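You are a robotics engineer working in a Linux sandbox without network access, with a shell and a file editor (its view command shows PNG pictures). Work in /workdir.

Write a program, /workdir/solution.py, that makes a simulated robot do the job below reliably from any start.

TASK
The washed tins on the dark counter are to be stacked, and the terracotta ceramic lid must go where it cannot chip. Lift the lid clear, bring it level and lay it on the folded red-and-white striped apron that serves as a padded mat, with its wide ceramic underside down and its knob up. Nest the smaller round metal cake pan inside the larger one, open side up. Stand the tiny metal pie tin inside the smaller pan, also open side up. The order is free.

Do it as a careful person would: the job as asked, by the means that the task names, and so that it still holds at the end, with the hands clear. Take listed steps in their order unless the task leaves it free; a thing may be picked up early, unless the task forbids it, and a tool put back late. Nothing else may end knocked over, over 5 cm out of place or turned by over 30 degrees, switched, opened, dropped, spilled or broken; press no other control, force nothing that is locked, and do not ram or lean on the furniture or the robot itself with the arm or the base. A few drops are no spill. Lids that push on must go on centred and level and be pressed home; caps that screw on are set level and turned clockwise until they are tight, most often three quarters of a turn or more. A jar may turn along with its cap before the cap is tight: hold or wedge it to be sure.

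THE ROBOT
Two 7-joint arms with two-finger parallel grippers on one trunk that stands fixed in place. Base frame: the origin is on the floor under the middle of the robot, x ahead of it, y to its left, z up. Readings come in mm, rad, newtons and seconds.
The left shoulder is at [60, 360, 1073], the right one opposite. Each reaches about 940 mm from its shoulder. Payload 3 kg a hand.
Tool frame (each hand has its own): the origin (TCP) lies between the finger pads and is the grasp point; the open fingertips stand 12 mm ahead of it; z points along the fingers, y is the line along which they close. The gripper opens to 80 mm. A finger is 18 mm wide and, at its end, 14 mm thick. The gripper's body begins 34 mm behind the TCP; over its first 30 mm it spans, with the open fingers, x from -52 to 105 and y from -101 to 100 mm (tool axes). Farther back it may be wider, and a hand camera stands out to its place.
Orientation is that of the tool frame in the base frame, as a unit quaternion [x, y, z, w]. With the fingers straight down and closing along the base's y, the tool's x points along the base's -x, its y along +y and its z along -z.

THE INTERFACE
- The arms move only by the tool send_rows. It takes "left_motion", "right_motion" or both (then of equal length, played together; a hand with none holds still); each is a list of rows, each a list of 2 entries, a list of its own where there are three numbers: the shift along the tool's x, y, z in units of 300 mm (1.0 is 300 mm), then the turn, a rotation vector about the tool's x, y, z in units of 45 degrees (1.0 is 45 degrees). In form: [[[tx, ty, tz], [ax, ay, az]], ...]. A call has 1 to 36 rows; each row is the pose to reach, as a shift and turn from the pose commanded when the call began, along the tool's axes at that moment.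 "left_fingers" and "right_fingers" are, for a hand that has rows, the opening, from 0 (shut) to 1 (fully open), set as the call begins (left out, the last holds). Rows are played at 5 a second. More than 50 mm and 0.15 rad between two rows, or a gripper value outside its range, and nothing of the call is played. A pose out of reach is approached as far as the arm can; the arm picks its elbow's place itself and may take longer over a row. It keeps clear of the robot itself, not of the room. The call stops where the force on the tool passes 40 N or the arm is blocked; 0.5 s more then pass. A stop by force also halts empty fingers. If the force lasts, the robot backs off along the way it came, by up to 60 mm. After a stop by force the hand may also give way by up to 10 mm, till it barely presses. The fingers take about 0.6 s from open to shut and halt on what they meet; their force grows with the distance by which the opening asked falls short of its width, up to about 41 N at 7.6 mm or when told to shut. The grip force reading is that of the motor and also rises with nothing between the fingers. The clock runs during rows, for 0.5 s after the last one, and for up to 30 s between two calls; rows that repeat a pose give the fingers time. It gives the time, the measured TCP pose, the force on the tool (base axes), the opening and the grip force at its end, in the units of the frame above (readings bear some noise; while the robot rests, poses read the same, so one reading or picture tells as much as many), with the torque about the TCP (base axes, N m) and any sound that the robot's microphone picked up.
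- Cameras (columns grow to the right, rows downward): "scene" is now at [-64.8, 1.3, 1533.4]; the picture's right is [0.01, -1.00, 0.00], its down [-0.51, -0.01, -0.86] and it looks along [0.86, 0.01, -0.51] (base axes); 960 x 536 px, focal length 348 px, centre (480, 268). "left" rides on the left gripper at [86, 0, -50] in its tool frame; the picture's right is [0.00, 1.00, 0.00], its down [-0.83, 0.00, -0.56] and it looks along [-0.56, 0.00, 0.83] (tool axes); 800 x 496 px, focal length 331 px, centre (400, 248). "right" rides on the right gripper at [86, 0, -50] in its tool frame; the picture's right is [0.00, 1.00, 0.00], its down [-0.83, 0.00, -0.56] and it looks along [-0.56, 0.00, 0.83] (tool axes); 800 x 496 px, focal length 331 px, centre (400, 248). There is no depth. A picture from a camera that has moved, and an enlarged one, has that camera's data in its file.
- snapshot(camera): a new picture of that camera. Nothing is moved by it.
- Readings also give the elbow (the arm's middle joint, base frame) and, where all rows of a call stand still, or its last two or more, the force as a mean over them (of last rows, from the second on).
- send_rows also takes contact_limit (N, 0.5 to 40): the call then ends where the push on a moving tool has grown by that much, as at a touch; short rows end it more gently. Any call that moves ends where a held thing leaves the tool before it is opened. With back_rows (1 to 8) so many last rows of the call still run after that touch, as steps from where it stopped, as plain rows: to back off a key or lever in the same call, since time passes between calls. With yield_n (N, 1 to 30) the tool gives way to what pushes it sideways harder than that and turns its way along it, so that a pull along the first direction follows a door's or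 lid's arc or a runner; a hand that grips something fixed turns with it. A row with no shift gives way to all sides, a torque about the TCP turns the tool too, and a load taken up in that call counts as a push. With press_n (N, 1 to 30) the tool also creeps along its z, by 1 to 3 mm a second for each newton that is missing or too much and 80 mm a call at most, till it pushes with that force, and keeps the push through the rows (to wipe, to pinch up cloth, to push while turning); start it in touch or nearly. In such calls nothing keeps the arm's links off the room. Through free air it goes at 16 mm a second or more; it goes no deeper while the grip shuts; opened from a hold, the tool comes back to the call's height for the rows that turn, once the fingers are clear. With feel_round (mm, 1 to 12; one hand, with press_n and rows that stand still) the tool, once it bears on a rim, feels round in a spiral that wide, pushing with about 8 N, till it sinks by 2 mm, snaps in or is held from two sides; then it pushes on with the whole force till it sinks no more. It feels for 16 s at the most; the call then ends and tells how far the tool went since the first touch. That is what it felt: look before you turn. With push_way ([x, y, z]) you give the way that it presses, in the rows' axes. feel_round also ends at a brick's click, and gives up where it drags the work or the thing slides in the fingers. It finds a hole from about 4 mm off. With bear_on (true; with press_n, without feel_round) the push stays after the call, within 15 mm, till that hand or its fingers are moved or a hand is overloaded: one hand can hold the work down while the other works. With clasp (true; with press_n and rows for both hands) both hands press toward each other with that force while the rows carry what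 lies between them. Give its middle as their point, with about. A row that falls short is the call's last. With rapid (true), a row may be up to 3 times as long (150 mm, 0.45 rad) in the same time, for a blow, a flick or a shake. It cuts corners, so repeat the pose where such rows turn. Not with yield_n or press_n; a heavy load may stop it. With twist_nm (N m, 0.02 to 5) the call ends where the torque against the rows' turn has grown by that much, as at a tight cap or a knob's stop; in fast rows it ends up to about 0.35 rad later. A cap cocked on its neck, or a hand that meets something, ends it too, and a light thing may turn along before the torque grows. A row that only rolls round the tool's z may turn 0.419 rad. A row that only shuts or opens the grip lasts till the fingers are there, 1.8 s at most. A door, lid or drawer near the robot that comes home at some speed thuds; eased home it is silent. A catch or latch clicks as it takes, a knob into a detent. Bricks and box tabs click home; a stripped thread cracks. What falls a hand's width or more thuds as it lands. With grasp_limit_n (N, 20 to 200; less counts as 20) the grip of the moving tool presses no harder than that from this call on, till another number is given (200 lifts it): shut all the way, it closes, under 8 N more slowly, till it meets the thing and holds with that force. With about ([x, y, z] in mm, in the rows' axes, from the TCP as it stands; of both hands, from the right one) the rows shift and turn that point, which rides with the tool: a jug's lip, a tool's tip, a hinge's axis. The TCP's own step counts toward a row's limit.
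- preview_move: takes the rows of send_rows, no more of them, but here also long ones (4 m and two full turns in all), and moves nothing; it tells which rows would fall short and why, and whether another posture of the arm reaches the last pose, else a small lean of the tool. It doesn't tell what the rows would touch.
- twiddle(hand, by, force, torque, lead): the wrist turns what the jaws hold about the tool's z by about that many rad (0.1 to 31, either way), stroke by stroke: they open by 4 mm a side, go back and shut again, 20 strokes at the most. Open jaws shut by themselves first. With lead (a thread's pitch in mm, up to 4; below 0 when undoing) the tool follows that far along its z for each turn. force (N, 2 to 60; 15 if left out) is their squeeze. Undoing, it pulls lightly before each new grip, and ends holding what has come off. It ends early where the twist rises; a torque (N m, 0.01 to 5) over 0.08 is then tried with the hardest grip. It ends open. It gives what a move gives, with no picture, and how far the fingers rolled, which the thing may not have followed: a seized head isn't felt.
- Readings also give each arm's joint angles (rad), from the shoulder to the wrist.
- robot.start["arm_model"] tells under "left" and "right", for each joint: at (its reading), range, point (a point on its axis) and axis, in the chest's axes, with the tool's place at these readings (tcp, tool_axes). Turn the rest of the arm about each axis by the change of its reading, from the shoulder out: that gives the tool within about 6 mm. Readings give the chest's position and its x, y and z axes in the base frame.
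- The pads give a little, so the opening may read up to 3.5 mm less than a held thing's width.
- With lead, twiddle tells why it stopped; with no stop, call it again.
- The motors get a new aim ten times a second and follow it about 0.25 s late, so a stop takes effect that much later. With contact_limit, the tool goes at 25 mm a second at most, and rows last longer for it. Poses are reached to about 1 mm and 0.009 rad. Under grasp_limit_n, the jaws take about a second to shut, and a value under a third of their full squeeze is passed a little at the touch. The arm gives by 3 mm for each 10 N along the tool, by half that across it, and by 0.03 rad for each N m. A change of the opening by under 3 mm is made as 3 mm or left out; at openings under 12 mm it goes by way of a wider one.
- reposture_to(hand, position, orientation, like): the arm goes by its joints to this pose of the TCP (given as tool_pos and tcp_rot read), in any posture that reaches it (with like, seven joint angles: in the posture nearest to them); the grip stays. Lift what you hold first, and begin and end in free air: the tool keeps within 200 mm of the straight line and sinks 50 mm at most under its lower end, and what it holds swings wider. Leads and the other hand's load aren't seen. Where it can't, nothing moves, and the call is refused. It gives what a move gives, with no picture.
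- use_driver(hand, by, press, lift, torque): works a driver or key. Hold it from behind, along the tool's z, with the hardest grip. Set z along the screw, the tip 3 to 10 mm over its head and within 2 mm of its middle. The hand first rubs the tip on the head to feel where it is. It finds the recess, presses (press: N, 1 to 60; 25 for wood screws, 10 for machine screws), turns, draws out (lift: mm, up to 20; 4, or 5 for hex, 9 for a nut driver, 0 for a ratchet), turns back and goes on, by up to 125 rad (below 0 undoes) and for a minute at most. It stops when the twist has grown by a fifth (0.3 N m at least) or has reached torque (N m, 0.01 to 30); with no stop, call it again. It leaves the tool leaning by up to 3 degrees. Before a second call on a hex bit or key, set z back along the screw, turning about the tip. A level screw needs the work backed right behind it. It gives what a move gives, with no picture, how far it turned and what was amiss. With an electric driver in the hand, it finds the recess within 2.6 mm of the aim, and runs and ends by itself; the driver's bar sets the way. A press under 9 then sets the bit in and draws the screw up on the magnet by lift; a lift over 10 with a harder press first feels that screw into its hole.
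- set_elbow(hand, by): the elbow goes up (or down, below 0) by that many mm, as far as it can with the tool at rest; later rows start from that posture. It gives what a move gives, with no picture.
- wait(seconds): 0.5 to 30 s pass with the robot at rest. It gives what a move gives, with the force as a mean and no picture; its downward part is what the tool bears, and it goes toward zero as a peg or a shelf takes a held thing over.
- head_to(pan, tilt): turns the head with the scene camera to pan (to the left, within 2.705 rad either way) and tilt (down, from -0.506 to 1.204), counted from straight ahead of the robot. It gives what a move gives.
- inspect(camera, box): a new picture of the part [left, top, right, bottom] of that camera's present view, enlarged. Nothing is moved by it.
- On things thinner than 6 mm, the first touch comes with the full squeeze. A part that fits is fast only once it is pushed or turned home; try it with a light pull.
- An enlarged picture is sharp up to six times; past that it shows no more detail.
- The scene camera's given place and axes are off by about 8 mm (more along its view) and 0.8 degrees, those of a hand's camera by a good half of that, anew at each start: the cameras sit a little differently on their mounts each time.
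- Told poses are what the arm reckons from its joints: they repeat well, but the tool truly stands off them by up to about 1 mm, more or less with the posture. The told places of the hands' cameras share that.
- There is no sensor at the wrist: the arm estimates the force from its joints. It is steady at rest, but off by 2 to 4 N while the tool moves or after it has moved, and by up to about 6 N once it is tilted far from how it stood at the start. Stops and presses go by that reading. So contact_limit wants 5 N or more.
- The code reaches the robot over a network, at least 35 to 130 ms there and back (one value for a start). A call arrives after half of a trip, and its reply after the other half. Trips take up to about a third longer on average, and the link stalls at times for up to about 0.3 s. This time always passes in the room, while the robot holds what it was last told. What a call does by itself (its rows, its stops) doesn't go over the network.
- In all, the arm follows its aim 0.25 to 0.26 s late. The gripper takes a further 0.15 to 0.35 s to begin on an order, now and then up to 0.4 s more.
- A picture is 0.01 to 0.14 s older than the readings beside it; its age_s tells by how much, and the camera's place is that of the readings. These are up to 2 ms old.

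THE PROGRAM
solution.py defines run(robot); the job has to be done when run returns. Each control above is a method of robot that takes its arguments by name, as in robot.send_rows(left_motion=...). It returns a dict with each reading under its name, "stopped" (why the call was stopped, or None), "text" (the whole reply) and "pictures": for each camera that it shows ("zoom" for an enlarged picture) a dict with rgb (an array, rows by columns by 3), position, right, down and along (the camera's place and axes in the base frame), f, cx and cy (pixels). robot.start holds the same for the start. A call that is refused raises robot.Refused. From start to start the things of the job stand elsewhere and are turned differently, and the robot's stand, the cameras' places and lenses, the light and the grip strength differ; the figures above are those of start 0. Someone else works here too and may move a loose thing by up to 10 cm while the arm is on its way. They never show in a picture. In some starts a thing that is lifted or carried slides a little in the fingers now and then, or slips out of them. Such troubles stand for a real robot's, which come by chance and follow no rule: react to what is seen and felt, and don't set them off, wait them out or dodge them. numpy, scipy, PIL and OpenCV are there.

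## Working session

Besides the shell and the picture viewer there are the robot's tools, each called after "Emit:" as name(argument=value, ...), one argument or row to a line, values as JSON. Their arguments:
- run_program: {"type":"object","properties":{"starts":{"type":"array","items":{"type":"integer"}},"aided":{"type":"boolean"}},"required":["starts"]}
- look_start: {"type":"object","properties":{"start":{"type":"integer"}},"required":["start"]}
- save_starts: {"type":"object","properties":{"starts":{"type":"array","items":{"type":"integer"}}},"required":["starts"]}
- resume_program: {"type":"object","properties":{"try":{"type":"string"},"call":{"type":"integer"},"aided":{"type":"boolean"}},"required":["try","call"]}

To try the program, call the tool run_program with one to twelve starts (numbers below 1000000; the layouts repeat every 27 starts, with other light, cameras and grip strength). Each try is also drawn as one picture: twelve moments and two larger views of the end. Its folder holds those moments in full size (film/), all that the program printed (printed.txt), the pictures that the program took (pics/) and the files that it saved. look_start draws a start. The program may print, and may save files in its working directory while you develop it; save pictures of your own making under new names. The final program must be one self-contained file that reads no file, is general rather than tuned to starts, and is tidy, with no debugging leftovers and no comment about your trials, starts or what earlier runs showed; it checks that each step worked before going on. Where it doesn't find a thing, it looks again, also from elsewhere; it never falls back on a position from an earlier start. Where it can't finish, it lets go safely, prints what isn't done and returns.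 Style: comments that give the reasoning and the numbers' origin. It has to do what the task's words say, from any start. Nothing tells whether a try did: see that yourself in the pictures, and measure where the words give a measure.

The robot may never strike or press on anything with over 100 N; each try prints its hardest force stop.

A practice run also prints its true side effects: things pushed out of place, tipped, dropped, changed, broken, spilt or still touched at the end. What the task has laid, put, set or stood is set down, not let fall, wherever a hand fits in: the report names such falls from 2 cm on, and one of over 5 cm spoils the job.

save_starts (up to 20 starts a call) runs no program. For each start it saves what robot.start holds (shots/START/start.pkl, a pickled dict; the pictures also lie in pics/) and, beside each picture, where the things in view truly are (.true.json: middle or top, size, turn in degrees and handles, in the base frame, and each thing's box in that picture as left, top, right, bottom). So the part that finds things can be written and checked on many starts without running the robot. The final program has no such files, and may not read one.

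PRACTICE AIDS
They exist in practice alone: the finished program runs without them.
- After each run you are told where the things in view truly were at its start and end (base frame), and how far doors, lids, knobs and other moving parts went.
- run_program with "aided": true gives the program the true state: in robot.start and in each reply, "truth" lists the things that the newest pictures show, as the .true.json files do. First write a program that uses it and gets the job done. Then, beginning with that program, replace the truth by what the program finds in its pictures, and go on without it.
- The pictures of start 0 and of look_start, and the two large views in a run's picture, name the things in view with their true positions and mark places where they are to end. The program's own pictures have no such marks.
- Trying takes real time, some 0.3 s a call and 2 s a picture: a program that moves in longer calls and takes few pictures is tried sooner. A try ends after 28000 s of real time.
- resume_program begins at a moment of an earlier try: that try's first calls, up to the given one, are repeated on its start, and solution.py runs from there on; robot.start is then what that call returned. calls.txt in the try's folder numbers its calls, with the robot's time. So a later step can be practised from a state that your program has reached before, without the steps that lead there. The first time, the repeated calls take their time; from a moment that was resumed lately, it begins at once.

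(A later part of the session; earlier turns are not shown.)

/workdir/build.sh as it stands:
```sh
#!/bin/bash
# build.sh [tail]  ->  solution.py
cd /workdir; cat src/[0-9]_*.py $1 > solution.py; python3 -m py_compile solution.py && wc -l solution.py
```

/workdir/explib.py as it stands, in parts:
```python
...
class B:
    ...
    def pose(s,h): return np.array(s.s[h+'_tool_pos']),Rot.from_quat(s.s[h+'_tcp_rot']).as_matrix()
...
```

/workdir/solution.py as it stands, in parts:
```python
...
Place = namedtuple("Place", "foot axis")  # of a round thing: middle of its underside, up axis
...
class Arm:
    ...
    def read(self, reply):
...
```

```bash
cd /workdir && cat src/5_job.py
```

```text
# ---------------------------------------------------------------------------- the job

THINGS = LID, LARGE, SMALL, TIN
# The heights at which each thing's foot can rest when it is level.
RESTS = {LID: (COUNTER + LARGE.height - 2, APRON_TOP, COUNTER), LARGE: (COUNTER,),
         SMALL: (COUNTER + PAN_FLOOR / 2,), TIN: (COUNTER + PAN_FLOOR,), TUB: (COUNTER,)}
# Other places to look from, as shifts of both posts.
LOOKOUTS = (0, 0, 0), (70, 110, -50), (70, -110, -50), (-60, 0, 30)
LEG = 70.0   # about how far a thing is carried between two looks at it
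STEPS = {LID: "lay the lid on the apron", SMALL: "nest the small pan in the large one",
         TIN: "stand the pie tin in the small pan"}


def coloured(view):
    """The pixels of lid and apron, whose edges are not to be taken for a rim."""
    return cv2.dilate(np.uint8(view.red | view.orange), np.ones((7, 7))) > 0


def clutter_for(shape):
    """What to blank out of the pictures in which this thing is sought."""
    return None if shape in (LID, TUB) else coloured


def around(foot, reach):
    return foot[0] - reach, foot[0] + reach, foot[1] - reach, foot[1] + reach


def locate(shape, views, area, known=None, hidden=None):
    """A sighting of a thing that rests level somewhere in an area, or None."""
    hidden = hidden or clutter_for(shape)
    guesses = candidates(shape, views, area, [(height, UP) for height in RESTS[shape]], hidden)
    # The lid rocks by a few degrees on the pan's rim; the others stand flat.
    return best_fit(shape, guesses + [known] * (known is not None), views,
                    (12, 5, 0.06 if shape is LID else 0.02), hidden)


def locate_fallen(shape, views, last):
    """A sighting of a thing that may lean on something near where it was last, or None."""
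    hidden = clutter_for(shape)
    # On a pan's rim, the lid leans by about 15 degrees and the small pan by about 32.
    axes = [UP] + [yawed(heading) @ [np.sin(tilt), 0, np.cos(tilt)]
                   for tilt in np.radians([15, 32]) for heading in range(0, 360, 45)]
    stances = list(itertools.product(np.arange(COUNTER, COUNTER + 75, 12), axes))
    guesses = candidates(shape, views, around(last.foot, 120), stances, hidden, either=True, count=8)
    sighting = best_fit(shape, guesses, views, (12, 12, 0.25), hidden)
    return sighting if sighting and sighting.share > 0.75 else None


class Job:
    def __init__(self, robot):
        self.robot = robot
        self.arms = [Arm(robot, side) for side in SIDES]
        self.kitchen = Kitchen()
        self.calibrated = False
        self.failed = {shape: [] for shape in STEPS}   # grips that went wrong
        self.undone = list(STEPS)

    def work(self):
        """Survey and move until all is seen in place. Without trouble it takes five rounds."""
        for rounds_left in reversed(range(24)):
            try:
                if not self.calibrated:
                    self.calibrate()
                self.survey()
                self.undone = [shape for shape in STEPS if not self.in_place(shape)]
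                if not self.undone or not rounds_left:
                    return
                self.move(self.undone[0])
            except (Setback, self.robot.Refused) as setback:
                print("Setback:", setback)

    # Getting about

    def rehearse(self, arm):
        return Rehearsal(self.kitchen, arm, self.arms[1 - self.arms.index(arm)], margin=0.05)

    def go(self, way, least=TIGHT):
        """Play a rehearsed way, and check that the hand got to its end."""
        if way.gap < least:
            raise Setback(f"no clear way for the {way.arm.side} arm")
        stopped = way.arm.play(way.poses)
        if stopped or np.linalg.norm(way.arm.pose.at - way.pose.at) > 5:
            raise Setback(stopped or f"the {way.arm.side} arm fell short")

    def travel(self, arm, goal):
        if np.linalg.norm(goal.at - arm.pose.at) > 3 or np.abs(goal.axes - arm.pose.axes).max() > 0.03:
            # A hand that stands in a tight place may leave it by a way that is no tighter.
            here = self.kitchen.gap(arm.balls(arm.angles, OPEN))
            self.go(self.rehearse(arm).travel(goal, detours=150), min(TIGHT, here - 1))

    def take_posts(self, shift=(0, 0, 0)):
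        for arm in sorted(self.arms, key=lambda arm: (round(arm.pose.at[2], -2), -arm.sign * shift[1])):
            self.travel(arm, post_of(arm, shift))
            if arm.width < OPEN - 5:
                arm.set_fingers(OPEN)

    # Looking

    def look(self, *arms):
        """A new view from each of these hands, or from both."""
        blockers = np.vstack([arm.balls(arm.angles, arm.width) for arm in self.arms])
        return [View(self.robot.snapshot(camera=arm.side)["pictures"][arm.side], arm.side,
                     arm.camera_error, blockers) for arm in arms or self.arms]

    def find_furniture(self, left, right):
        """Place the wall, the counter's right end and the tubs; tells whether all were seen."""
        tub = locate(TUB, [left], (520, 900, 150, 600))
        along_wall = np.linspace([0, -450, COUNTER], [0, 150, COUNTER], 30)
        along_end = np.linspace([520, 0, COUNTER], [980, 0, COUNTER], 24)
        wall = counter_edge([left, right], along_wall, AHEAD, (850, 1150))
        end = counter_edge([right], along_end, -LEFT, (350, 750))
        if tub is None or wall is None or end is None:
            return False
        self.kitchen.tub, self.kitchen.wall, self.kitchen.right_end = tub.place, wall, -end
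        return True

    def calibrate(self):
        """Find how the hand cameras sit: each looks at the things from afar and from three sides."""
        kitchen = self.kitchen
        for shift in LOOKOUTS:
            self.take_posts(shift)
            views = self.look()
            if self.find_furniture(*views):
                # As yet the two cameras disagree, so each is asked alone.
                for shape, view in itertools.product((LID, SMALL, TIN), views):
                    sighting = locate(shape, [view], kitchen.area())
                    if sighting and sighting.share > 0.8:
                        kitchen.places[shape] = sighting.place
                if LID in kitchen.places:
                    break
        else:
            raise Setback("the counter and the lid are not to be seen")
        self.take_posts()
        x, y, _ = kitchen.places[LID].foot
        kitchen.places[LARGE] = standing(x, y, COUNTER)
        for arm in self.arms:
            for spin in (180, 90, 0):
                axes = tool_axes(0, 0, spin * arm.sign)
                middle = np.array([x, y + 90 + 80 * arm.sign, COUNTER + 185])
                way = self.rehearse(arm).travel(Pose(middle + 40 * axes[:, 0], axes))
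                if way.gap > ROOMY - 5:
                    self.go(way)
                    views += self.look(arm)
            self.travel(arm, post_of(arm))
        sightings = [(view, shape, locate(shape, [view], around(place.foot, 30)))
                     for view in views for shape, place in kitchen.places.items()]
        errors = mounting_errors([entry for entry in sightings if entry[2] and entry[2].share > 0.8])
        for arm in self.arms:
            arm.camera_error = errors[arm.side]
        self.calibrated = True

    def survey(self):
        """Find every thing anew, from the posts or else from other places."""
        kitchen = self.kitchen
        missing, apron = list(THINGS), None
        for shift in LOOKOUTS:
            self.take_posts(shift)
            views = self.look()
            self.find_furniture(*views)
            for shape in list(missing):
                last = kitchen.places.get(shape)
                sighting = locate(shape, views, kitchen.area(), last)
                if sighting is None and last is not None and shape is not LARGE:
                    sighting = locate_fallen(shape, views, last)
                if sighting:
                    kitchen.places[shape] = sighting.place
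                    missing.remove(shape)
            apron = apron or self.see_apron(views)
            if LID not in missing:   # it hides most of what it lies on
                x, y, z = kitchen.places[LID].foot
                if LARGE in missing and z > RESTS[LID][0] - 10:
                    kitchen.places[LARGE] = standing(x, y, COUNTER)
                    missing.remove(LARGE)
                if apron is None and kitchen.apron and self.in_place(LID):
                    apron = kitchen.apron
            if apron and not missing:
                kitchen.apron = apron
                self.take_posts()
                return
        names = [shape.name for shape in missing] + ([] if apron else ["apron"])
        raise Setback("not to be seen: " + ", ".join(names))

    def see_apron(self, views):
        pans = [(shape, place) for shape, place in self.kitchen.places.items() if shape is not LID]
        return find_apron(views, self.kitchen.area(), near=self.kitchen.apron,
                          hidden=lambda view: np.any([view.shadow_of(*pan) for pan in pans], axis=0))

    def in_place(self, shape):
        """Whether the thing lies level, at its goal's height and well within it."""
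        place, goal = self.kitchen.places[shape], self.kitchen.goal_of(shape)
        play = {LID: 20, SMALL: LARGE.radius - SMALL.radius, TIN: SMALL.radius - TIN.radius}[shape]
        return apart(place.foot, goal) < play and abs(place.foot[2] - goal[2]) < 6 and tilt_of(place) < 6

    # Moving a thing

    def move(self, shape):
        """Take a thing to its goal, or a stage nearer; the hand ends open and clear of it."""
        plan = choose_plan(self.kitchen, self.arms, shape, self.failed[shape])
        if plan is None:
            self.failed[shape].clear()
            raise Setback(f"no way to grip the {shape.name}")
        arm, manner = plan.grip.arm, plan.grip.manner
        self.reach_for(shape, plan.grip)
        source, origin = arm.pose, self.kitchen.places[shape].foot
        try:
            if manner != "hook":
                self.grip(shape, plan.grip)
            if manner == "lift":
                self.deliver(shape, plan)
            else:
                self.drag(plan)
        except (Setback, self.robot.Refused):
            self.failed[shape].append(plan.grip)
            if manner == "lift":
                self.put_down(shape, plan, source, origin)
            raise
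        finally:
            self.let_go(arm, shape)

    def reach_for(self, shape, grip):
        """Bring the open fingers round the thing, looking at it twice on the way down."""
        kitchen, arm = self.kitchen, grip.arm
        hover = hover_over(shape, grip_pose(grip, kitchen.places[shape]))
        self.travel(arm, hover)
        if FINGERS[shape].entry < OPEN:
            arm.set_fingers(FINGERS[shape].entry)
        for height in (35, 0):   # at 35 the fingertips are still 13 over the thing
            expected = kitchen.places[shape]
            sighting = fit(shape, expected, self.look(arm), (8, 2, 0.02), hidden=clutter_for(shape))
            if not sighting.sure or apart(sighting.place.foot, expected.foot) > 10:
                arm.feel_toward(hover, 5)
                raise Setback(f"the {shape.name} is no longer where it was")
            kitchen.places[shape] = sighting.place
            if arm.feel_toward(raised(grip_pose(grip, sighting.place), height), 5):
                self.failed[shape].append(grip)
                arm.feel_toward(hover, 5)
                raise Setback(f"the hand met something on its way to the {shape.name}")

    def grip(self, shape, grip):
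        fingers = FINGERS[shape]
        grip.arm.set_fingers(0, grasp_limit_n=fingers.squeeze)
        if not fingers.least < grip.arm.width < fingers.most:
            raise Setback(f"the fingers did not get hold of the {shape.name}")
        grip.arm.loaded = True

    def drag(self, plan):
        """Draw the tin along the counter, and see that it came along."""
        arm, start = plan.grip.arm, self.kitchen.places[TIN]
        arm.feel_toward(Pose(arm.pose.at + (plan.goal - start.foot) * [1, 1, 0], arm.pose.axes), 5)
        sighting = locate(TIN, self.look(), around(plan.goal, 100))
        if sighting:
            self.kitchen.places[TIN] = sighting.place
        if apart(self.kitchen.places[TIN].foot, start.foot) < 15:
            raise Setback("the pie tin did not come along")

    def deliver(self, shape, plan):
        """Carry the held thing leg by leg, line it up over its goal, and lower it till it rests.

        It is looked at after each leg, so one that sags in the fingers is raised before it
        can drag a pan along.
        """
        kitchen, arm, swing = self.kitchen, plan.grip.arm, plan.swing
        foot = kitchen.places[shape].foot
        self.lift(arm, shape, kitchen.carry_height(shape, foot, foot))
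        for _ in range(24):
            views = self.look()
            held = self.see_held(shape, views)
            goal = self.see_goal(shape, plan, views)
            height = kitchen.carry_height(shape, np.r_[held.foot[:2], goal[2]], goal)
            rise = max(0, height - held.foot[2] + droop(shape, held))
            over = self.pose_over(shape, plan, goal, height, rise, swing)
            poses = arm.line(raised(arm.pose, rise), over, 20)
            count = int(np.ceil(len(poses) / max(1, round(apart(held.foot, goal) / LEG))))
            leg = self.leg_to(arm, shape, poses[count - 1], rise)
            if leg is None:
                self.lift(arm, shape, height)
                continue
            self.carry(shape, leg)
            swing *= 1 - count / len(poses)
            # After a long move or a large turn the thing is measured again before it goes down.
            if apart(held.foot, goal) < 10 and droop(shape, held) < 8 and self.lower(arm, shape, goal):
                return
        raise Setback(f"the {shape.name} does not come to rest at its goal")

    def lift(self, arm, shape, height):
        """Straight up, till the held thing's lowest edge is at this height."""
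        held = self.kitchen.places[shape]
        up = raised(arm.pose, height - held.foot[2] + droop(shape, held))
        self.carry(shape, self.rehearse(arm).straight(up, arm.width, THINGS, step=20))

    def pose_over(self, shape, plan, goal, height, rise, swing):
        """The pose with the held thing level over its goal, swung so that it can go down there."""
        arm, held = plan.grip.arm, self.kitchen.places[shape]
        load = load_of(shape, held, arm.pose) if apart(held.foot, goal) > 15 else None
        risen = self.rehearse(arm).straight(raised(arm.pose, rise), arm.width, THINGS)
        if droop(shape, held) < 4:   # as level as the pictures can tell
            held = standing(*held.foot)
        best_gap, best = -np.inf, None
        for extra in (0, 12, -12, 25, -25, 45, -45):
            over = carrying(arm.pose, held, np.r_[goal[:2], height], swing + extra)
            down = raised(over, goal[2] - height)
            gap = (risen.straight(over, arm.width, (shape,), load)
                   .straight(down, FINGERS[shape].release, (shape,) + plan.holders).gap)
            if best is None or gap > best_gap + 2:
                best_gap, best = gap, over
            if best_gap > TIGHT:
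                break
        if best_gap < 0:
            raise Setback(f"no clear way for the {shape.name}")
        return best

    def leg_to(self, arm, shape, stop, rise):
        """The way to the next stop, or None if the held thing has to rise first.

        While the way is open it stays low, so that a slip is only a short fall.
        """
        if rise < 12:
            return self.rehearse(arm).straight(stop, arm.width, THINGS, step=20)
        held = self.kitchen.places[shape]
        load = load_of(shape, held, arm.pose)
        low = self.rehearse(arm).straight(raised(stop, -rise), arm.width, (shape,), load, step=20)
        if droop(shape, held) < 4 and low.straight(stop, arm.width, (shape,), load).gap > AMPLE:
            return low
        return None

    def carry(self, shape, way):
        before = way.arm.pose
        try:
            self.go(way, least=0)
        finally:
            self.ride(way.arm, shape, before)

    def ride(self, arm, shape, before):
        """Move a held thing's place along with the hand, and check that it is still held."""
        place, change = self.kitchen.places[shape], arm.pose.axes @ before.axes.T
        self.kitchen.places[shape] = Place(arm.pose.at + change @ (place.foot - before.at), change @ place.axis)
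        if not arm.loaded:
            raise Setback(f"the {shape.name} slipped out of the fingers")

    def lower(self, arm, shape, goal):
        """Set the held thing down by touch; tells whether it is then seen to rest at its goal."""
        before = arm.pose
        drop = self.kitchen.places[shape].foot[2] - goal[2]
        if not arm.feel_toward(raised(before, 12 - drop), 5):
            arm.feel_toward(raised(before, -10 - drop), 2.5)
        self.ride(arm, shape, before)
        held = self.see_held(shape, self.look())
        return abs(held.foot[2] - goal[2]) < 9 and droop(shape, held) < 10

    def see_held(self, shape, views):
        """Measure how the thing hangs: it settles in the grip, and it may slide."""
        expected = self.kitchen.places[shape]
        sightings = [fit(shape, expected, views, spread, reach, clutter_for(shape))
                     for spread, reach in (((4, 4, 0.06), 10), ((12, 12, 0.25), 28))]
        sighting = max(sightings, key=lambda s: s.share * s.extent + 0.05 * (s is sightings[0]))
        if not sighting.sure:
            raise Setback(f"the {shape.name} is not to be seen in the hand")
        self.kitchen.places[shape] = sighting.place
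        return sighting.place

    def see_goal(self, shape, plan, views):
        """Where the held thing's foot is to go, by the newest views.

        The arm often hides the goal at first. It is then taken to be where it was last seen,
        till the carrying hand is over it and sees it.
        """
        kitchen = self.kitchen
        if shape is LID:
            kitchen.apron = self.see_apron(views) or kitchen.apron
            return kitchen.goal_of(LID)
        if not plan.holders:
            return plan.goal
        pan, held = plan.holders[-1], kitchen.places[shape]
        last = kitchen.places[pan]
        sighting = locate(pan, views, around(last.foot, 120), last,
                          lambda view: coloured(view) | view.shadow_of(shape, held))
        if sighting:
            shift = (sighting.place.foot - last.foot) * [1, 1, 0]
            for holder in plan.holders:
                kitchen.places[holder] = standing(*kitchen.places[holder].foot + shift)
        goal = kitchen.goal_of(shape)
        if shape is SMALL:   # off centre by 11 of the 16 that there are, to leave room for the outer finger
            goal = goal + 11 * unit((held.foot - plan.grip.arm.pose.at) * [1, 1, 0])
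        return goal

    def put_down(self, shape, plan, source, origin):
        """Set down by touch whatever the fingers still hold.

        Over its goal it goes straight down; from elsewhere, back to where it was taken.
        """
        arm, foot = plan.grip.arm, self.kitchen.places[shape].foot
        if not arm.loaded or np.linalg.norm(arm.pose.at - source.at) < 3:
            return
        drop = foot[2] - plan.goal[2]
        if apart(foot, plan.goal) > 30:
            if apart(arm.pose.at, source.at) > 15:
                height = self.kitchen.carry_height(shape, np.r_[foot[:2], origin[2]], origin)
                over = raised(source, height - origin[2])
                arm.feel_toward(raised(arm.pose, max(0, over.at[2] - arm.pose.at[2])), 5)
                arm.feel_toward(over, 5)
            drop = arm.pose.at[2] - source.at[2]
        if arm.loaded:
            arm.feel_toward(raised(arm.pose, -drop - 10), 3)

    def let_go(self, arm, shape):
        """Open, and draw the fingers off slowly: along their length, or up if that is clearer."""
        arm.set_fingers(FINGERS[shape].release, grasp_limit_n=200)
        arm.loaded = False
        end = max((backed(arm.pose, DRAW_OFF), hover_over(shape, arm.pose)),
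                  key=lambda end: min(TIGHT, self.rehearse(arm).straight(end, arm.width, THINGS).gap))
        arm.play(arm.line(arm.pose, end, 6))


def run(robot):
    job = Job(robot)
    job.work()
    for shape in job.undone:
        print("Not done:", STEPS[shape])
    if not job.undone:
        print("Done: the lid lies on the apron, and the pans and the tin are nested.")
```

```bash
cd /workdir && python3 - <<'E'
p='src/5_job.py'
s=open(p).read()
old='''        place, change = self.kitchen.places[shape], arm.pose.axes @ before.axes.T
        self.kitchen.places[shape] = Place(arm.pose.at + change @ (place.foot - before.at), change @ place.axis)
'''
new='''        (foot, axis), change = self.kitchen.places[shape], arm.pose.axes @ before.axes.T
        self.kitchen.places[shape] = Place(arm.pose.at + change @ (foot - before.at), change @ axis)
'''
assert old in s
open(p,'w').write(s.replace(old,new))
E
./build.sh && awk 'length>108{print FILENAME": "FNR": "length}' solution.py; python3 -m pyflakes solution.py 2>&1 | head; cp solution.py solution_v1.py.bak
```

```text
1374 solution.py
python3.13: No module named pyflakes
```

Emit:
run_program(
  starts=[100,101,102,103],
)

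```text
start 100: the program ran to its end; ended at 296 s after 198 calls; force stops 0; side effects: none; picture: runs/027_start100/film.png
truly, at the start (base frame, mm): filter lid middle [665.0, -120.0, 993.0], turned 0.0 degrees; folded apron middle [871.0, -403.0, 915.0], turned -15.0 degrees; small cake pan middle [671.0, 133.0, 931.0], turned -7.0 degrees; empty pie tin middle [902.0, -138.0, 917.0], turned -75.0 degrees; dirty pan top [671.0, 133.0, 909.0], turned -7.0 degrees; cocoa tub lid middle [702.0, 365.0, 1086.0], turned 0.0 degrees; pink macaron drawer middle [899.0, -38.0, 1273.0], slid to 0.0 (shut 0.0, open 115.0); green leaf drawer middle [899.0, -38.0, 1358.0], slid to 0.0 (shut 0.0, open 115.0); round cake pan middle [662.0, -120.0, 936.0], turned 0.0 degrees; cocoa tub middle [702.0, 365.0, 996.0], turned 0.0 degrees; gold star drawer middle [899.0, -38.0, 1443.0], slid to 0.0 (shut 0.0, open 115.0); green macaron drawer middle [899.0, -166.0, 1273.0], slid to 0.0 (shut 0.0, open 115.0); brown leaf drawer middle [899.0, -166.0, 1358.0], slid to 0.0 (shut 0.0, open 115.0)
truly, at the end (base frame, mm): filter lid middle [869.0, -401.0, 952.0], turned -26.0 degrees; folded apron middle [871.0, -403.0, 915.0], turned -15.0 degrees; small cake pan middle [667.0, -101.0, 935.0], turned 2.0 degrees; round pan top [663.0, -98.0, 909.0], turned 11.0 degrees; empty pie tin middle [668.0, -102.0, 925.0], turned -86.0 degrees; dirty pan top [667.0, -101.0, 913.0], turned 2.0 degrees; cocoa tub lid middle [702.0, 365.0, 1086.0], turned 0.0 degrees; brown macaron drawer middle [899.0, -422.0, 1273.0], slid to 0.0 (shut 0.0, open 115.0); orange butterfly drawer middle [899.0, -422.0, 1358.0], slid to 0.0 (shut 0.0, open 115.0); yellow macaron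 drawer middle [899.0, -294.0, 1273.0], slid to 0.0 (shut 0.0, open 115.0); purple butterfly drawer middle [899.0, -294.0, 1358.0], slid to 0.0 (shut 0.0, open 115.0); white heart drawer middle [899.0, -422.0, 1443.0], slid to 0.0 (shut 0.0, open 115.0); red heart drawer middle [899.0, -294.0, 1443.0], slid to 0.0 (shut 0.0, open 115.0); cocoa tub middle [702.0, 365.0, 996.0], turned 0.0 degrees; pink macaron drawer middle [899.0, -38.0, 1273.0], slid to 0.0 (shut 0.0, open 115.0); green leaf drawer middle [899.0, -38.0, 1358.0], slid to 0.0 (shut 0.0, open 115.0)
truly, parts that move: pink macaron drawer slides from 0 (shut) to 115 (open) mm: 0 at the start, 0 to 0 on the way, 0 at the end; green leaf drawer slides from 0 (shut) to 115 (open) mm: 0 at the start, 0 to 0 on the way, 0 at the end; gold star drawer slides from 0 (shut) to 115 (open) mm: 0 at the start, 0 to 0 on the way, 0 at the end; green macaron drawer slides from 0 (shut) to 115 (open) mm: 0 at the start, 0 to 0 on the way, 0 at the end; brown leaf drawer slides from 0 (shut) to 115 (open) mm: 0 at the start, 0 to 0 on the way, 0 at the end; brown macaron drawer slides from 0 (shut) to 115 (open) mm: 0 at the start, 0 to 0 on the way, 0 at the end; yellow macaron drawer slides from 0 (shut) to 115 (open) mm: 0 at the start, 0 to 0 on the way, 0 at the end; orange butterfly drawer slides from 0 (shut) to 115 (open) mm: 0 at the start, 0 to 0 on the way, 0 at the end
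Setback: the small pan slipped out of the fingers
Done: the lid lies on the apron, and the pans and the tin are nested.

start 101: the program ran to its end; ended at 253 s after 170 calls; force stops 0; side effects: none; picture: runs/027_start101/film.png
truly, at the start (base frame, mm): filter lid middle [643.0, -170.0, 993.0], turned 0.0 degrees; folded apron middle [623.0, -433.0, 915.0], turned 75.0 degrees; small cake pan middle [642.0, 66.0, 931.0], turned -57.0 degrees; empty pie tin middle [818.0, -134.0, 917.0], turned 50.0 degrees; dirty pan top [642.0, 66.0, 909.0], turned -57.0 degrees; cocoa tub lid middle [680.0, 315.0, 1086.0], turned 0.0 degrees; cocoa tub middle [680.0, 315.0, 996.0], turned 0.0 degrees; round cake pan middle [640.0, -170.0, 936.0], turned 0.0 degrees; pink macaron drawer middle [899.0, -38.0, 1273.0], slid to 0.0 (shut 0.0, open 115.0); green leaf drawer middle [899.0, -38.0, 1358.0], slid to 0.0 (shut 0.0, open 115.0); brown macaron drawer middle [899.0, -422.0, 1273.0], slid to 0.0 (shut 0.0, open 115.0); cinnamon jar middle [900.0, 395.0, 1180.0], turned -70.0 degrees; guava paste tub lid middle [910.0, 380.0, 1091.0], turned 0.0 degrees; oats tub lid middle [705.0, 510.0, 1076.0], turned 0.0 degrees; green macaron drawer middle [899.0, -166.0, 1273.0], slid to 0.0 (shut 0.0, open 115.0); yellow macaron drawer middle [899.0, -294.0, 1273.0], slid to 0.0 (shut 0.0, open 115.0)
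truly, at the end (base frame, mm): filter lid middle [620.0, -431.0, 952.0], turned -13.0 degrees; folded apron middle [623.0, -433.0, 915.0], turned 75.0 degrees; small cake pan middle [645.0, -176.0, 935.0], turned -67.0 degrees; round pan top [638.0, -171.0, 909.0], turned 0.0 degrees; empty pie tin middle [645.0, -175.0, 925.0], turned 48.0 degrees; dirty pan top [645.0, -176.0, 913.0], turned -67.0 degrees; cocoa tub lid middle [680.0, 315.0, 1086.0], turned 0.0 degrees; brown macaron drawer middle [899.0, -422.0, 1273.0], slid to 0.0 (shut 0.0, open 115.0); orange butterfly drawer middle [899.0, -422.0, 1358.0], slid to 0.0 (shut 0.0, open 115.0); yellow macaron drawer middle [899.0, -294.0, 1273.0], slid to 0.0 (shut 0.0, open 115.0); purple butterfly drawer middle [899.0, -294.0, 1358.0], slid to 0.0 (shut 0.0, open 115.0); cocoa tub middle [680.0, 315.0, 996.0], turned 0.0 degrees; white heart drawer middle [899.0, -422.0, 1443.0], slid to 0.0 (shut 0.0, open 115.0); red heart drawer middle [899.0, -294.0, 1443.0], slid to 0.0 (shut 0.0, open 115.0); pink macaron drawer middle [899.0, -38.0, 1273.0], slid to 0.0 (shut 0.0, open 115.0); green leaf drawer middle [899.0, -38.0, 1358.0], slid to 0.0 (shut 0.0, open 115.0)
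truly, parts that move: pink macaron drawer slides from 0 (shut) to 115 (open) mm: 0 at the start, 0 to 0 on the way, 0 at the end; green leaf drawer slides from 0 (shut) to 115 (open) mm: 0 at the start, 0 to 0 on the way, 0 at the end; brown macaron drawer slides from 0 (shut) to 115 (open) mm: 0 at the start, 0 to 0 on the way, 0 at the end; green macaron drawer slides from 0 (shut) to 115 (open) mm: 0 at the start, 0 to 0 on the way, 0 at the end; yellow macaron drawer slides from 0 (shut) to 115 (open) mm: 0 at the start, 0 to 0 on the way, 0 at the end; gold star drawer slides from 0 (shut) to 115 (open) mm: 0 at the start, 0 to 0 on the way, 0 at the end; orange butterfly drawer slides from 0 (shut) to 115 (open) mm: 0 at the start, 0 to 0 on the way, 0 at the end; purple butterfly drawer slides from 0 (shut) to 115 (open) mm: 0 at the start, 0 to 0 on the way, 0 at the end
Setback: the small pan is no longer where it was
Done: the lid lies on the apron, and the pans and the tin are nested.

start 102: the program ran to its end; ended at 222 s after 159 calls; force stops 0; side effects: none; picture: runs/027_start102/film.png
truly, at the start (base frame, mm): filter lid middle [608.0, -70.0, 993.0], turned 0.0 degrees; folded apron middle [621.0, -377.0, 915.0], turned 88.0 degrees; small cake pan middle [696.0, 201.0, 931.0], turned -53.0 degrees; empty pie tin middle [901.0, 203.0, 917.0], turned 120.0 degrees; dirty pan top [696.0, 201.0, 909.0], turned -53.0 degrees; cocoa tub lid middle [645.0, 415.0, 1086.0], turned 0.0 degrees; cocoa tub middle [645.0, 415.0, 996.0], turned 0.0 degrees; round cake pan middle [605.0, -70.0, 936.0], turned 0.0 degrees; pink macaron drawer middle [899.0, 12.0, 1273.0], slid to 0.0 (shut 0.0, open 115.0); yellow macaron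 drawer middle [899.0, -244.0, 1273.0], slid to 0.0 (shut 0.0, open 115.0)
truly, at the end (base frame, mm): filter lid middle [620.0, -375.0, 952.0], turned -15.0 degrees; folded apron middle [621.0, -377.0, 915.0], turned 88.0 degrees; small cake pan middle [612.0, -79.0, 935.0], turned -74.0 degrees; round pan top [602.0, -72.0, 909.0], turned -2.0 degrees; empty pie tin middle [613.0, -81.0, 925.0], turned 102.0 degrees; dirty pan top [612.0, -79.0, 913.0], turned -74.0 degrees; cocoa tub lid middle [645.0, 415.0, 1086.0], turned 0.0 degrees; brown macaron drawer middle [899.0, -372.0, 1273.0], slid to 0.0 (shut 0.0, open 115.0); pink macaron drawer middle [899.0, 12.0, 1273.0], slid to 0.0 (shut 0.0, open 115.0); yellow macaron drawer middle [899.0, -244.0, 1273.0], slid to 0.0 (shut 0.0, open 115.0); cocoa tub middle [645.0, 415.0, 996.0], turned 0.0 degrees; green macaron drawer middle [899.0, -116.0, 1273.0], slid to 0.0 (shut 0.0, open 115.0)
truly, parts that move: pink macaron drawer slides from 0 (shut) to 115 (open) mm: 0 at the start, 0 to 0 on the way, 0 at the end; yellow macaron drawer slides from 0 (shut) to 115 (open) mm: 0 at the start, 0 to 0 on the way, 0 at the end; green macaron drawer slides from 0 (shut) to 115 (open) mm: 0 at the start, 0 to 0 on the way, 0 at the end; counter middle drawer slides from 0 (shut) to 330 (open) mm: 0 at the start, 0 to 0 on the way, 0 at the end; counter right drawer slides from 0 (shut) to 330 (open) mm: 0 at the start, 0 to 0 on the way, 0 at the end; brown macaron drawer slides from 0 (shut) to 115 (open) mm: 0 at the start, 0 to 0 on the way, 0 at the end
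Done: the lid lies on the apron, and the pans and the tin are nested.

start 103: the program ran to its end; ended at 220 s after 159 calls; force stops 0; side effects: none; picture: runs/027_start103/film.png
truly, at the start (base frame, mm): filter lid middle [615.0, -170.0, 993.0], turned 0.0 degrees; folded apron middle [645.0, -493.0, 915.0], turned -91.0 degrees; small cake pan middle [575.0, 119.0, 931.0], turned 86.0 degrees; empty pie tin middle [833.0, 35.0, 917.0], turned -21.0 degrees; dirty pan top [575.0, 119.0, 909.0], turned 86.0 degrees; round cake pan middle [612.0, -170.0, 936.0], turned 0.0 degrees; cocoa tub lid middle [652.0, 315.0, 1086.0], turned 0.0 degrees
truly, at the end (base frame, mm): filter lid middle [643.0, -489.0, 952.0], turned -16.0 degrees; folded apron middle [645.0, -493.0, 915.0], turned -90.0 degrees; small cake pan middle [614.0, -175.0, 935.0], turned 80.0 degrees; round pan top [610.0, -171.0, 909.0], turned -1.0 degrees; empty pie tin middle [615.0, -175.0, 925.0], turned -10.0 degrees; dirty pan top [614.0, -175.0, 913.0], turned 80.0 degrees; cocoa tub lid middle [652.0, 315.0, 1086.0], turned 0.0 degrees; yellow macaron drawer middle [899.0, -344.0, 1273.0], slid to 0.0 (shut 0.0, open 115.0); brown macaron drawer middle [899.0, -472.0, 1273.0], slid to 0.0 (shut 0.0, open 115.0); purple butterfly drawer middle [899.0, -344.0, 1358.0], slid to 0.0 (shut 0.0, open 115.0); orange butterfly drawer middle [899.0, -472.0, 1358.0], slid to 0.0 (shut 0.0, open 115.0); cocoa tub middle [652.0, 315.0, 996.0], turned 0.0 degrees; red heart drawer middle [899.0, -344.0, 1443.0], slid to 0.0 (shut 0.0, open 115.0); white heart drawer middle [899.0, -472.0, 1443.0], slid to 0.0 (shut 0.0, open 115.0); green macaron drawer middle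 [899.0, -216.0, 1273.0], slid to 0.0 (shut 0.0, open 115.0); brown leaf drawer middle [899.0, -216.0, 1358.0], slid to 0.0 (shut 0.0, open 115.0)
truly, parts that move: yellow macaron drawer slides from 0 (shut) to 115 (open) mm: 0 at the start, 0 to 0 on the way, 0 at the end; brown macaron drawer slides from 0 (shut) to 115 (open) mm: 0 at the start, 0 to 0 on the way, 0 at the end; purple butterfly drawer slides from 0 (shut) to 115 (open) mm: 0 at the start, 0 to 0 on the way, 0 at the end; orange butterfly drawer slides from 0 (shut) to 115 (open) mm: 0 at the start, 0 to 0 on the way, 0 at the end; green macaron drawer slides from 0 (shut) to 115 (open) mm: 0 at the start, 0 to 0 on the way, 0 at the end; brown leaf drawer slides from 0 (shut) to 115 (open) mm: 0 at the start, 0 to 0 on the way, 0 at the end; red heart drawer slides from 0 (shut) to 115 (open) mm: 0 at the start, 0 to 0 on the way, 0 at the end; white heart drawer slides from 0 (shut) to 115 (open) mm: 0 at the start, 0 to 0 on the way, 0 at the end
Done: the lid lies on the apron, and the pans and the tin are nested.
```

View /workdir/runs/027_start100/film.png

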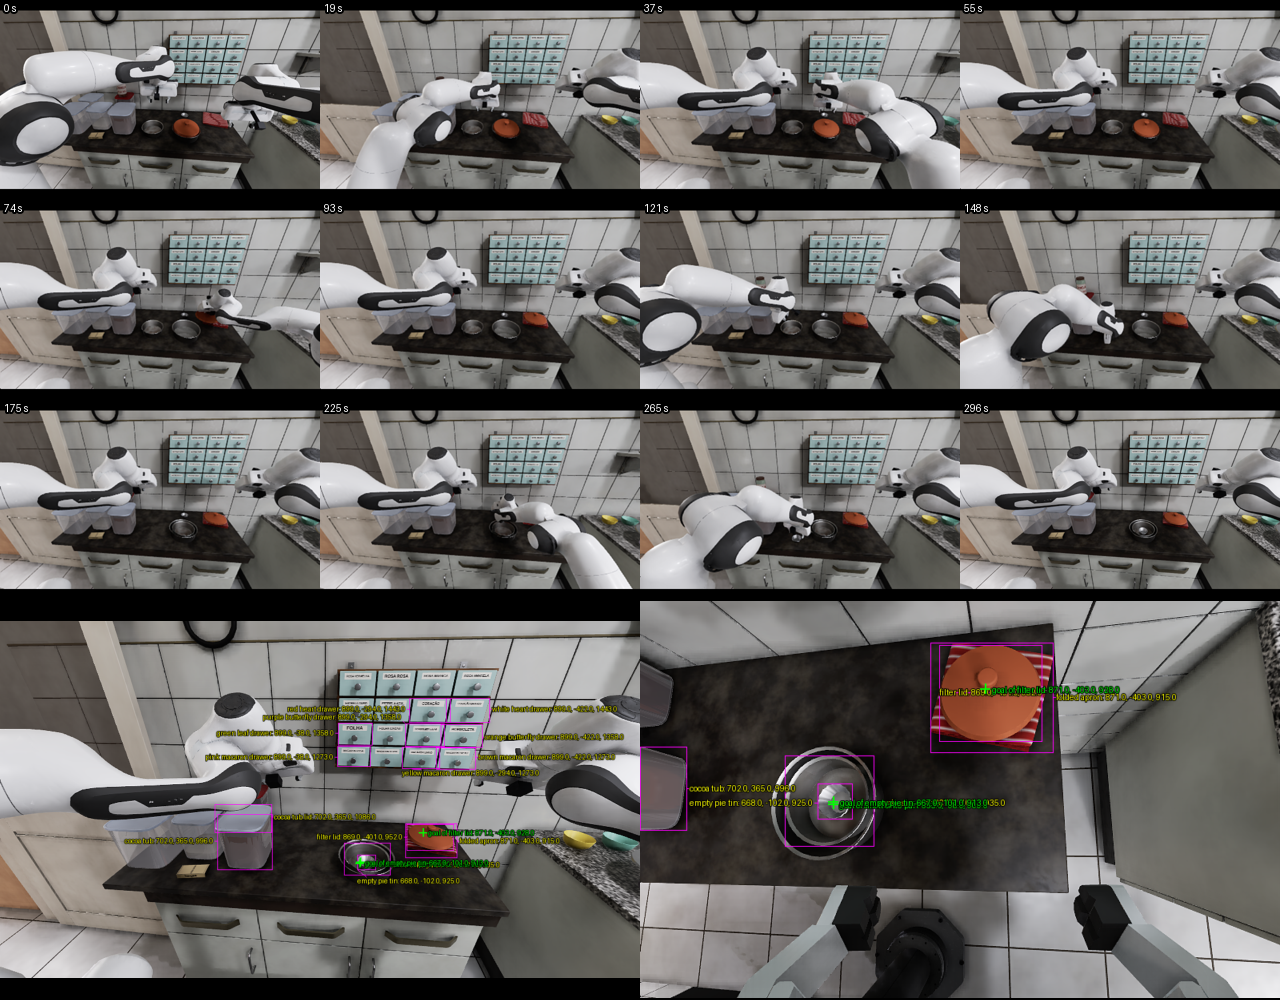

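```bash
cd /workdir/runs/027_start100 && ls && cut -c1-170 calls.txt | sed -n 55,135p; ls pics | grep png | tr '\n' ' '
```

```text
calls.txt
film
film.png
pics
printed.txt
solution.py
55 86.0 s send_rows
56 89.3 s send_rows
57 92.5 s send_rows
58 92.5 s snapshot
59 92.6 s snapshot
60 99.3 s send_rows
61 103.8 s send_rows
62 106.0 s send_rows
63 106.0 s snapshot
64 108.4 s send_rows
65 108.5 s snapshot
66 110.8 s send_rows
67 113.0 s send_rows
68 114.1 s send_rows
69 114.2 s snapshot
70 114.2 s snapshot
71 115.6 s send_rows
72 117.8 s send_rows
73 121.1 s send_rows
74 126.3 s send_rows
75 130.8 s send_rows
76 133.2 s send_rows
77 133.2 s snapshot
78 133.3 s snapshot
79 139.3 s send_rows
80 141.4 s send_rows
81 141.4 s snapshot
82 143.8 s send_rows
83 143.9 s snapshot
84 146.3 s send_rows
85 148.4 s send_rows
86 149.6 s send_rows
87 149.6 s snapshot
88 149.7 s snapshot
89 151.4 s send_rows
90 151.5 s snapshot
91 151.6 s snapshot
92 153.3 s send_rows
93 153.3 s snapshot
94 153.4 s snapshot
95 154.9 s send_rows
96 155.0 s snapshot
97 155.0 s snapshot
98 156.6 s send_rows
99 156.7 s snapshot
100 156.7 s snapshot
101 158.3 s send_rows
102 158.3 s snapshot
103 158.4 s snapshot
104 159.7 s send_rows
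105 163.2 s send_rows
106 164.6 s send_rows
107 165.8 s send_rows
108 165.8 s snapshot
109 165.9 s snapshot
110 167.9 s send_rows
111 171.3 s send_rows
112 175.4 s send_rows
113 178.0 s send_rows
114 178.0 s snapshot
115 178.1 s snapshot
116 196.9 s send_rows
117 197.0 s snapshot
118 199.1 s send_rows
119 199.1 s snapshot
120 201.3 s send_rows
121 203.9 s send_rows
122 203.9 s snapshot
123 204.0 s snapshot
124 205.9 s send_rows
125 209.2 s send_rows
126 212.7 s send_rows
127 212.8 s snapshot
128 212.9 s snapshot
129 224.8 s send_rows
130 224.8 s snapshot
131 226.2 s send_rows
132 226.2 s snapshot
133 228.6 s send_rows
134 231.2 s send_rows
135 232.3 s send_rows
000_left.png 000_right.png 000_scene.png 007_left.png 008_right.png 011_left.png 013_left.png 016_left.png 022_right.png 024_right.png 027_right.png 031_left.png 033_right.png 035_right.png 038_right.png 043_left.png 044_right.png 046_left.png 047_right.png 049_left.png 050_right.png 053_left.png 054_right.png 056_left.png 057_right.png 059_left.png 060_right.png 066_left.png 067_right.png 073_left.png 074_right.png 080_left.png 082_left.png 087_left.png 088_right.png 097_left.png 098_right.png 102_left.png 104_left.png 109_left.png 110_right.png 112_left.png 113_right.png 115_left.png 116_right.png 118_left.png 119_right.png 122_left.png 123_right.png 125_left.png 126_right.png 132_left.png 133_right.png 139_left.png 140_right.png 143_right.png 145_right.png 148_left.png 149_right.png 154_left.png 155_right.png 158_right.png 160_right.png 164_left.png 165_right.png 167_left.png 168_right.png 170_left.png 171_right.png 174_left.png 175_right.png 177_left.png 178_right.png 180_left.png 181_right.png 183_left.png 184_right.png 189_left.png 190_right.png 195_left.png 196_right.png 198_left.png 201_left.png 205_left.png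 206_right.png 208_left.png 209_right.png 211_left.png 212_right.png 214_left.png 215_right.png 217_left.png 218_right.png 224_left.png 225_right.png 230_left.png 231_right.png 
```

```bash
cd /workdir/runs/027_start100 && python3 - <<'E'
from PIL import Image, ImageDraw
names=['073_left','074_right','080_left','082_left','087_left','088_right','097_left','098_right','109_left','110_right','122_left','123_right']
W,H=500,310
im=Image.new('RGB',(W*3,H*4))
for i,n in enumerate(names):
    p=Image.open(f'pics/{n}.png').convert('RGB').resize((W,H))
    ImageDraw.Draw(p).text((5,5),n,fill=(255,255,0))
    im.paste(p,((i%3)*W,(i//3)*H))
im.save('/workdir/m100.png')
E
```

```text
(no output)
```

View /workdir/m100.png

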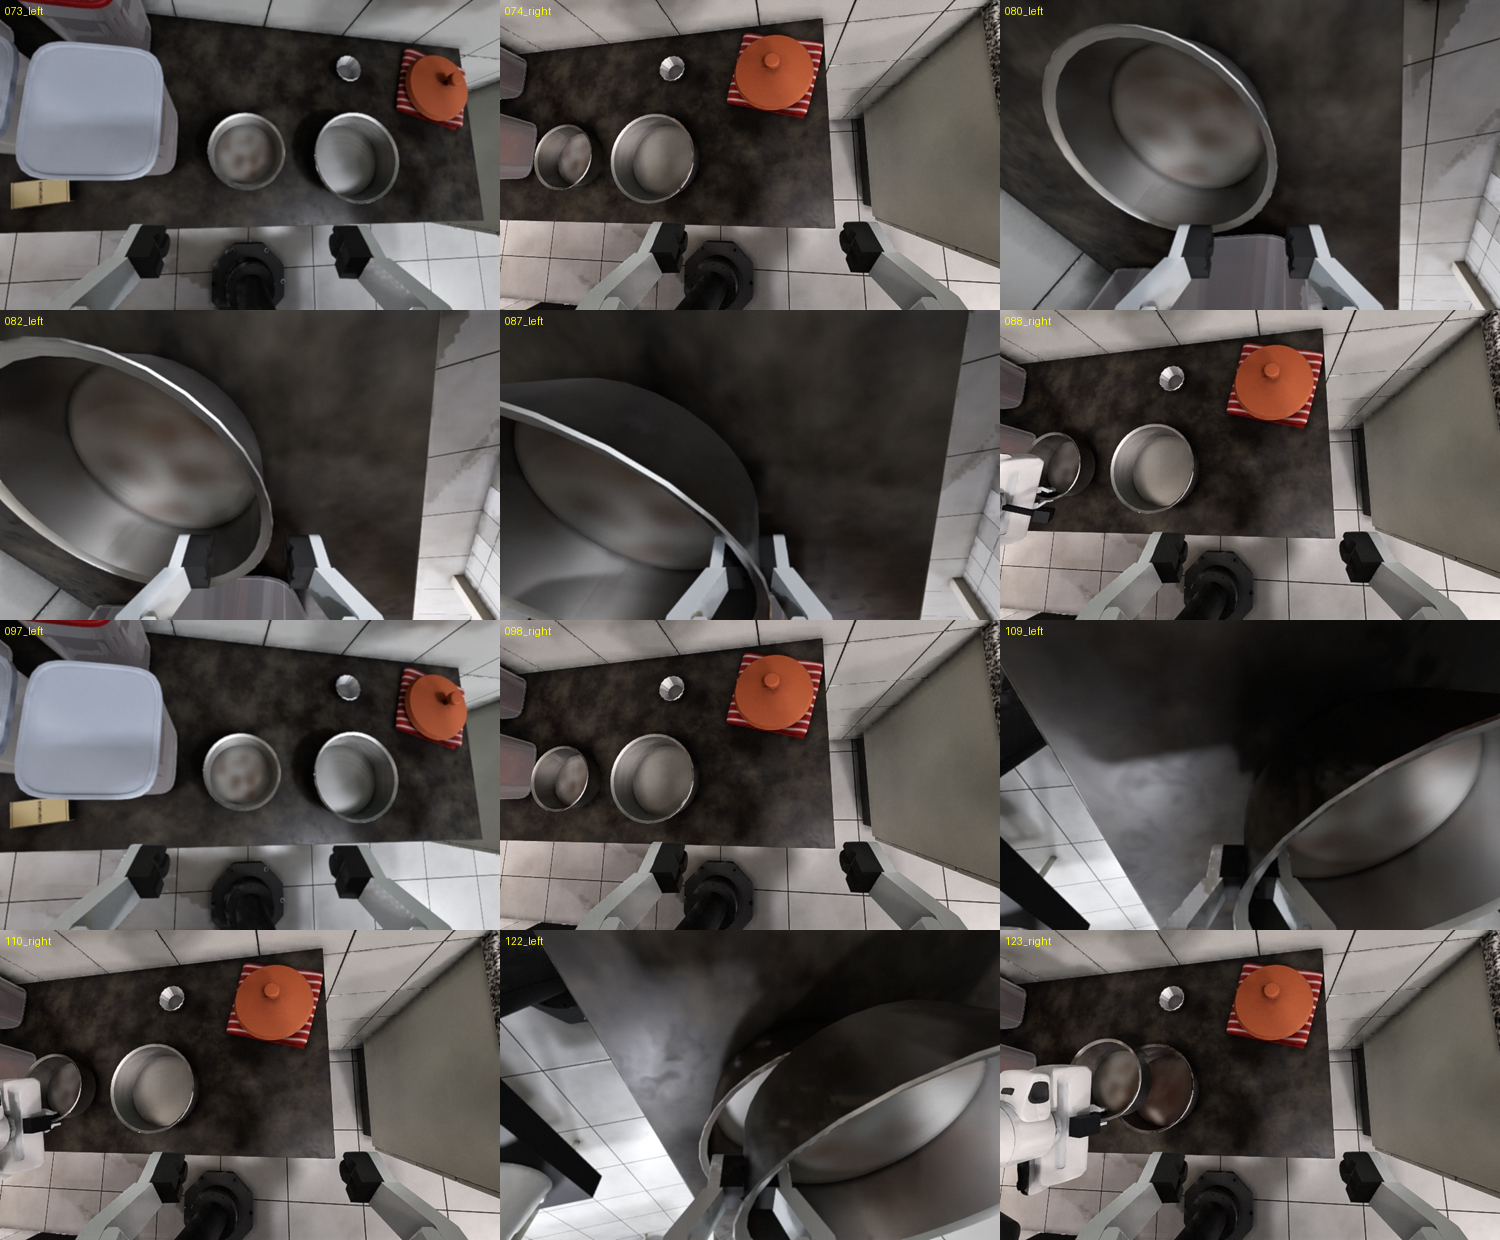

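```bash
cd /workdir/runs/027_start100 && python3 - <<'E'
from PIL import Image, ImageDraw
names=['126_right','132_left','133_right','140_right','143_right','149_right','155_right','181_right','184_right','196_right','225_right','231_right']
W,H=500,310
im=Image.new('RGB',(W*3,H*4))
for i,n in enumerate(names):
    p=Image.open(f'pics/{n}.png').convert('RGB').resize((W,H))
    ImageDraw.Draw(p).text((5,5),n,fill=(255,255,0))
    im.paste(p,((i%3)*W,(i//3)*H))
im.save('/workdir/m100.png')
E
```

```text
(no output)
```

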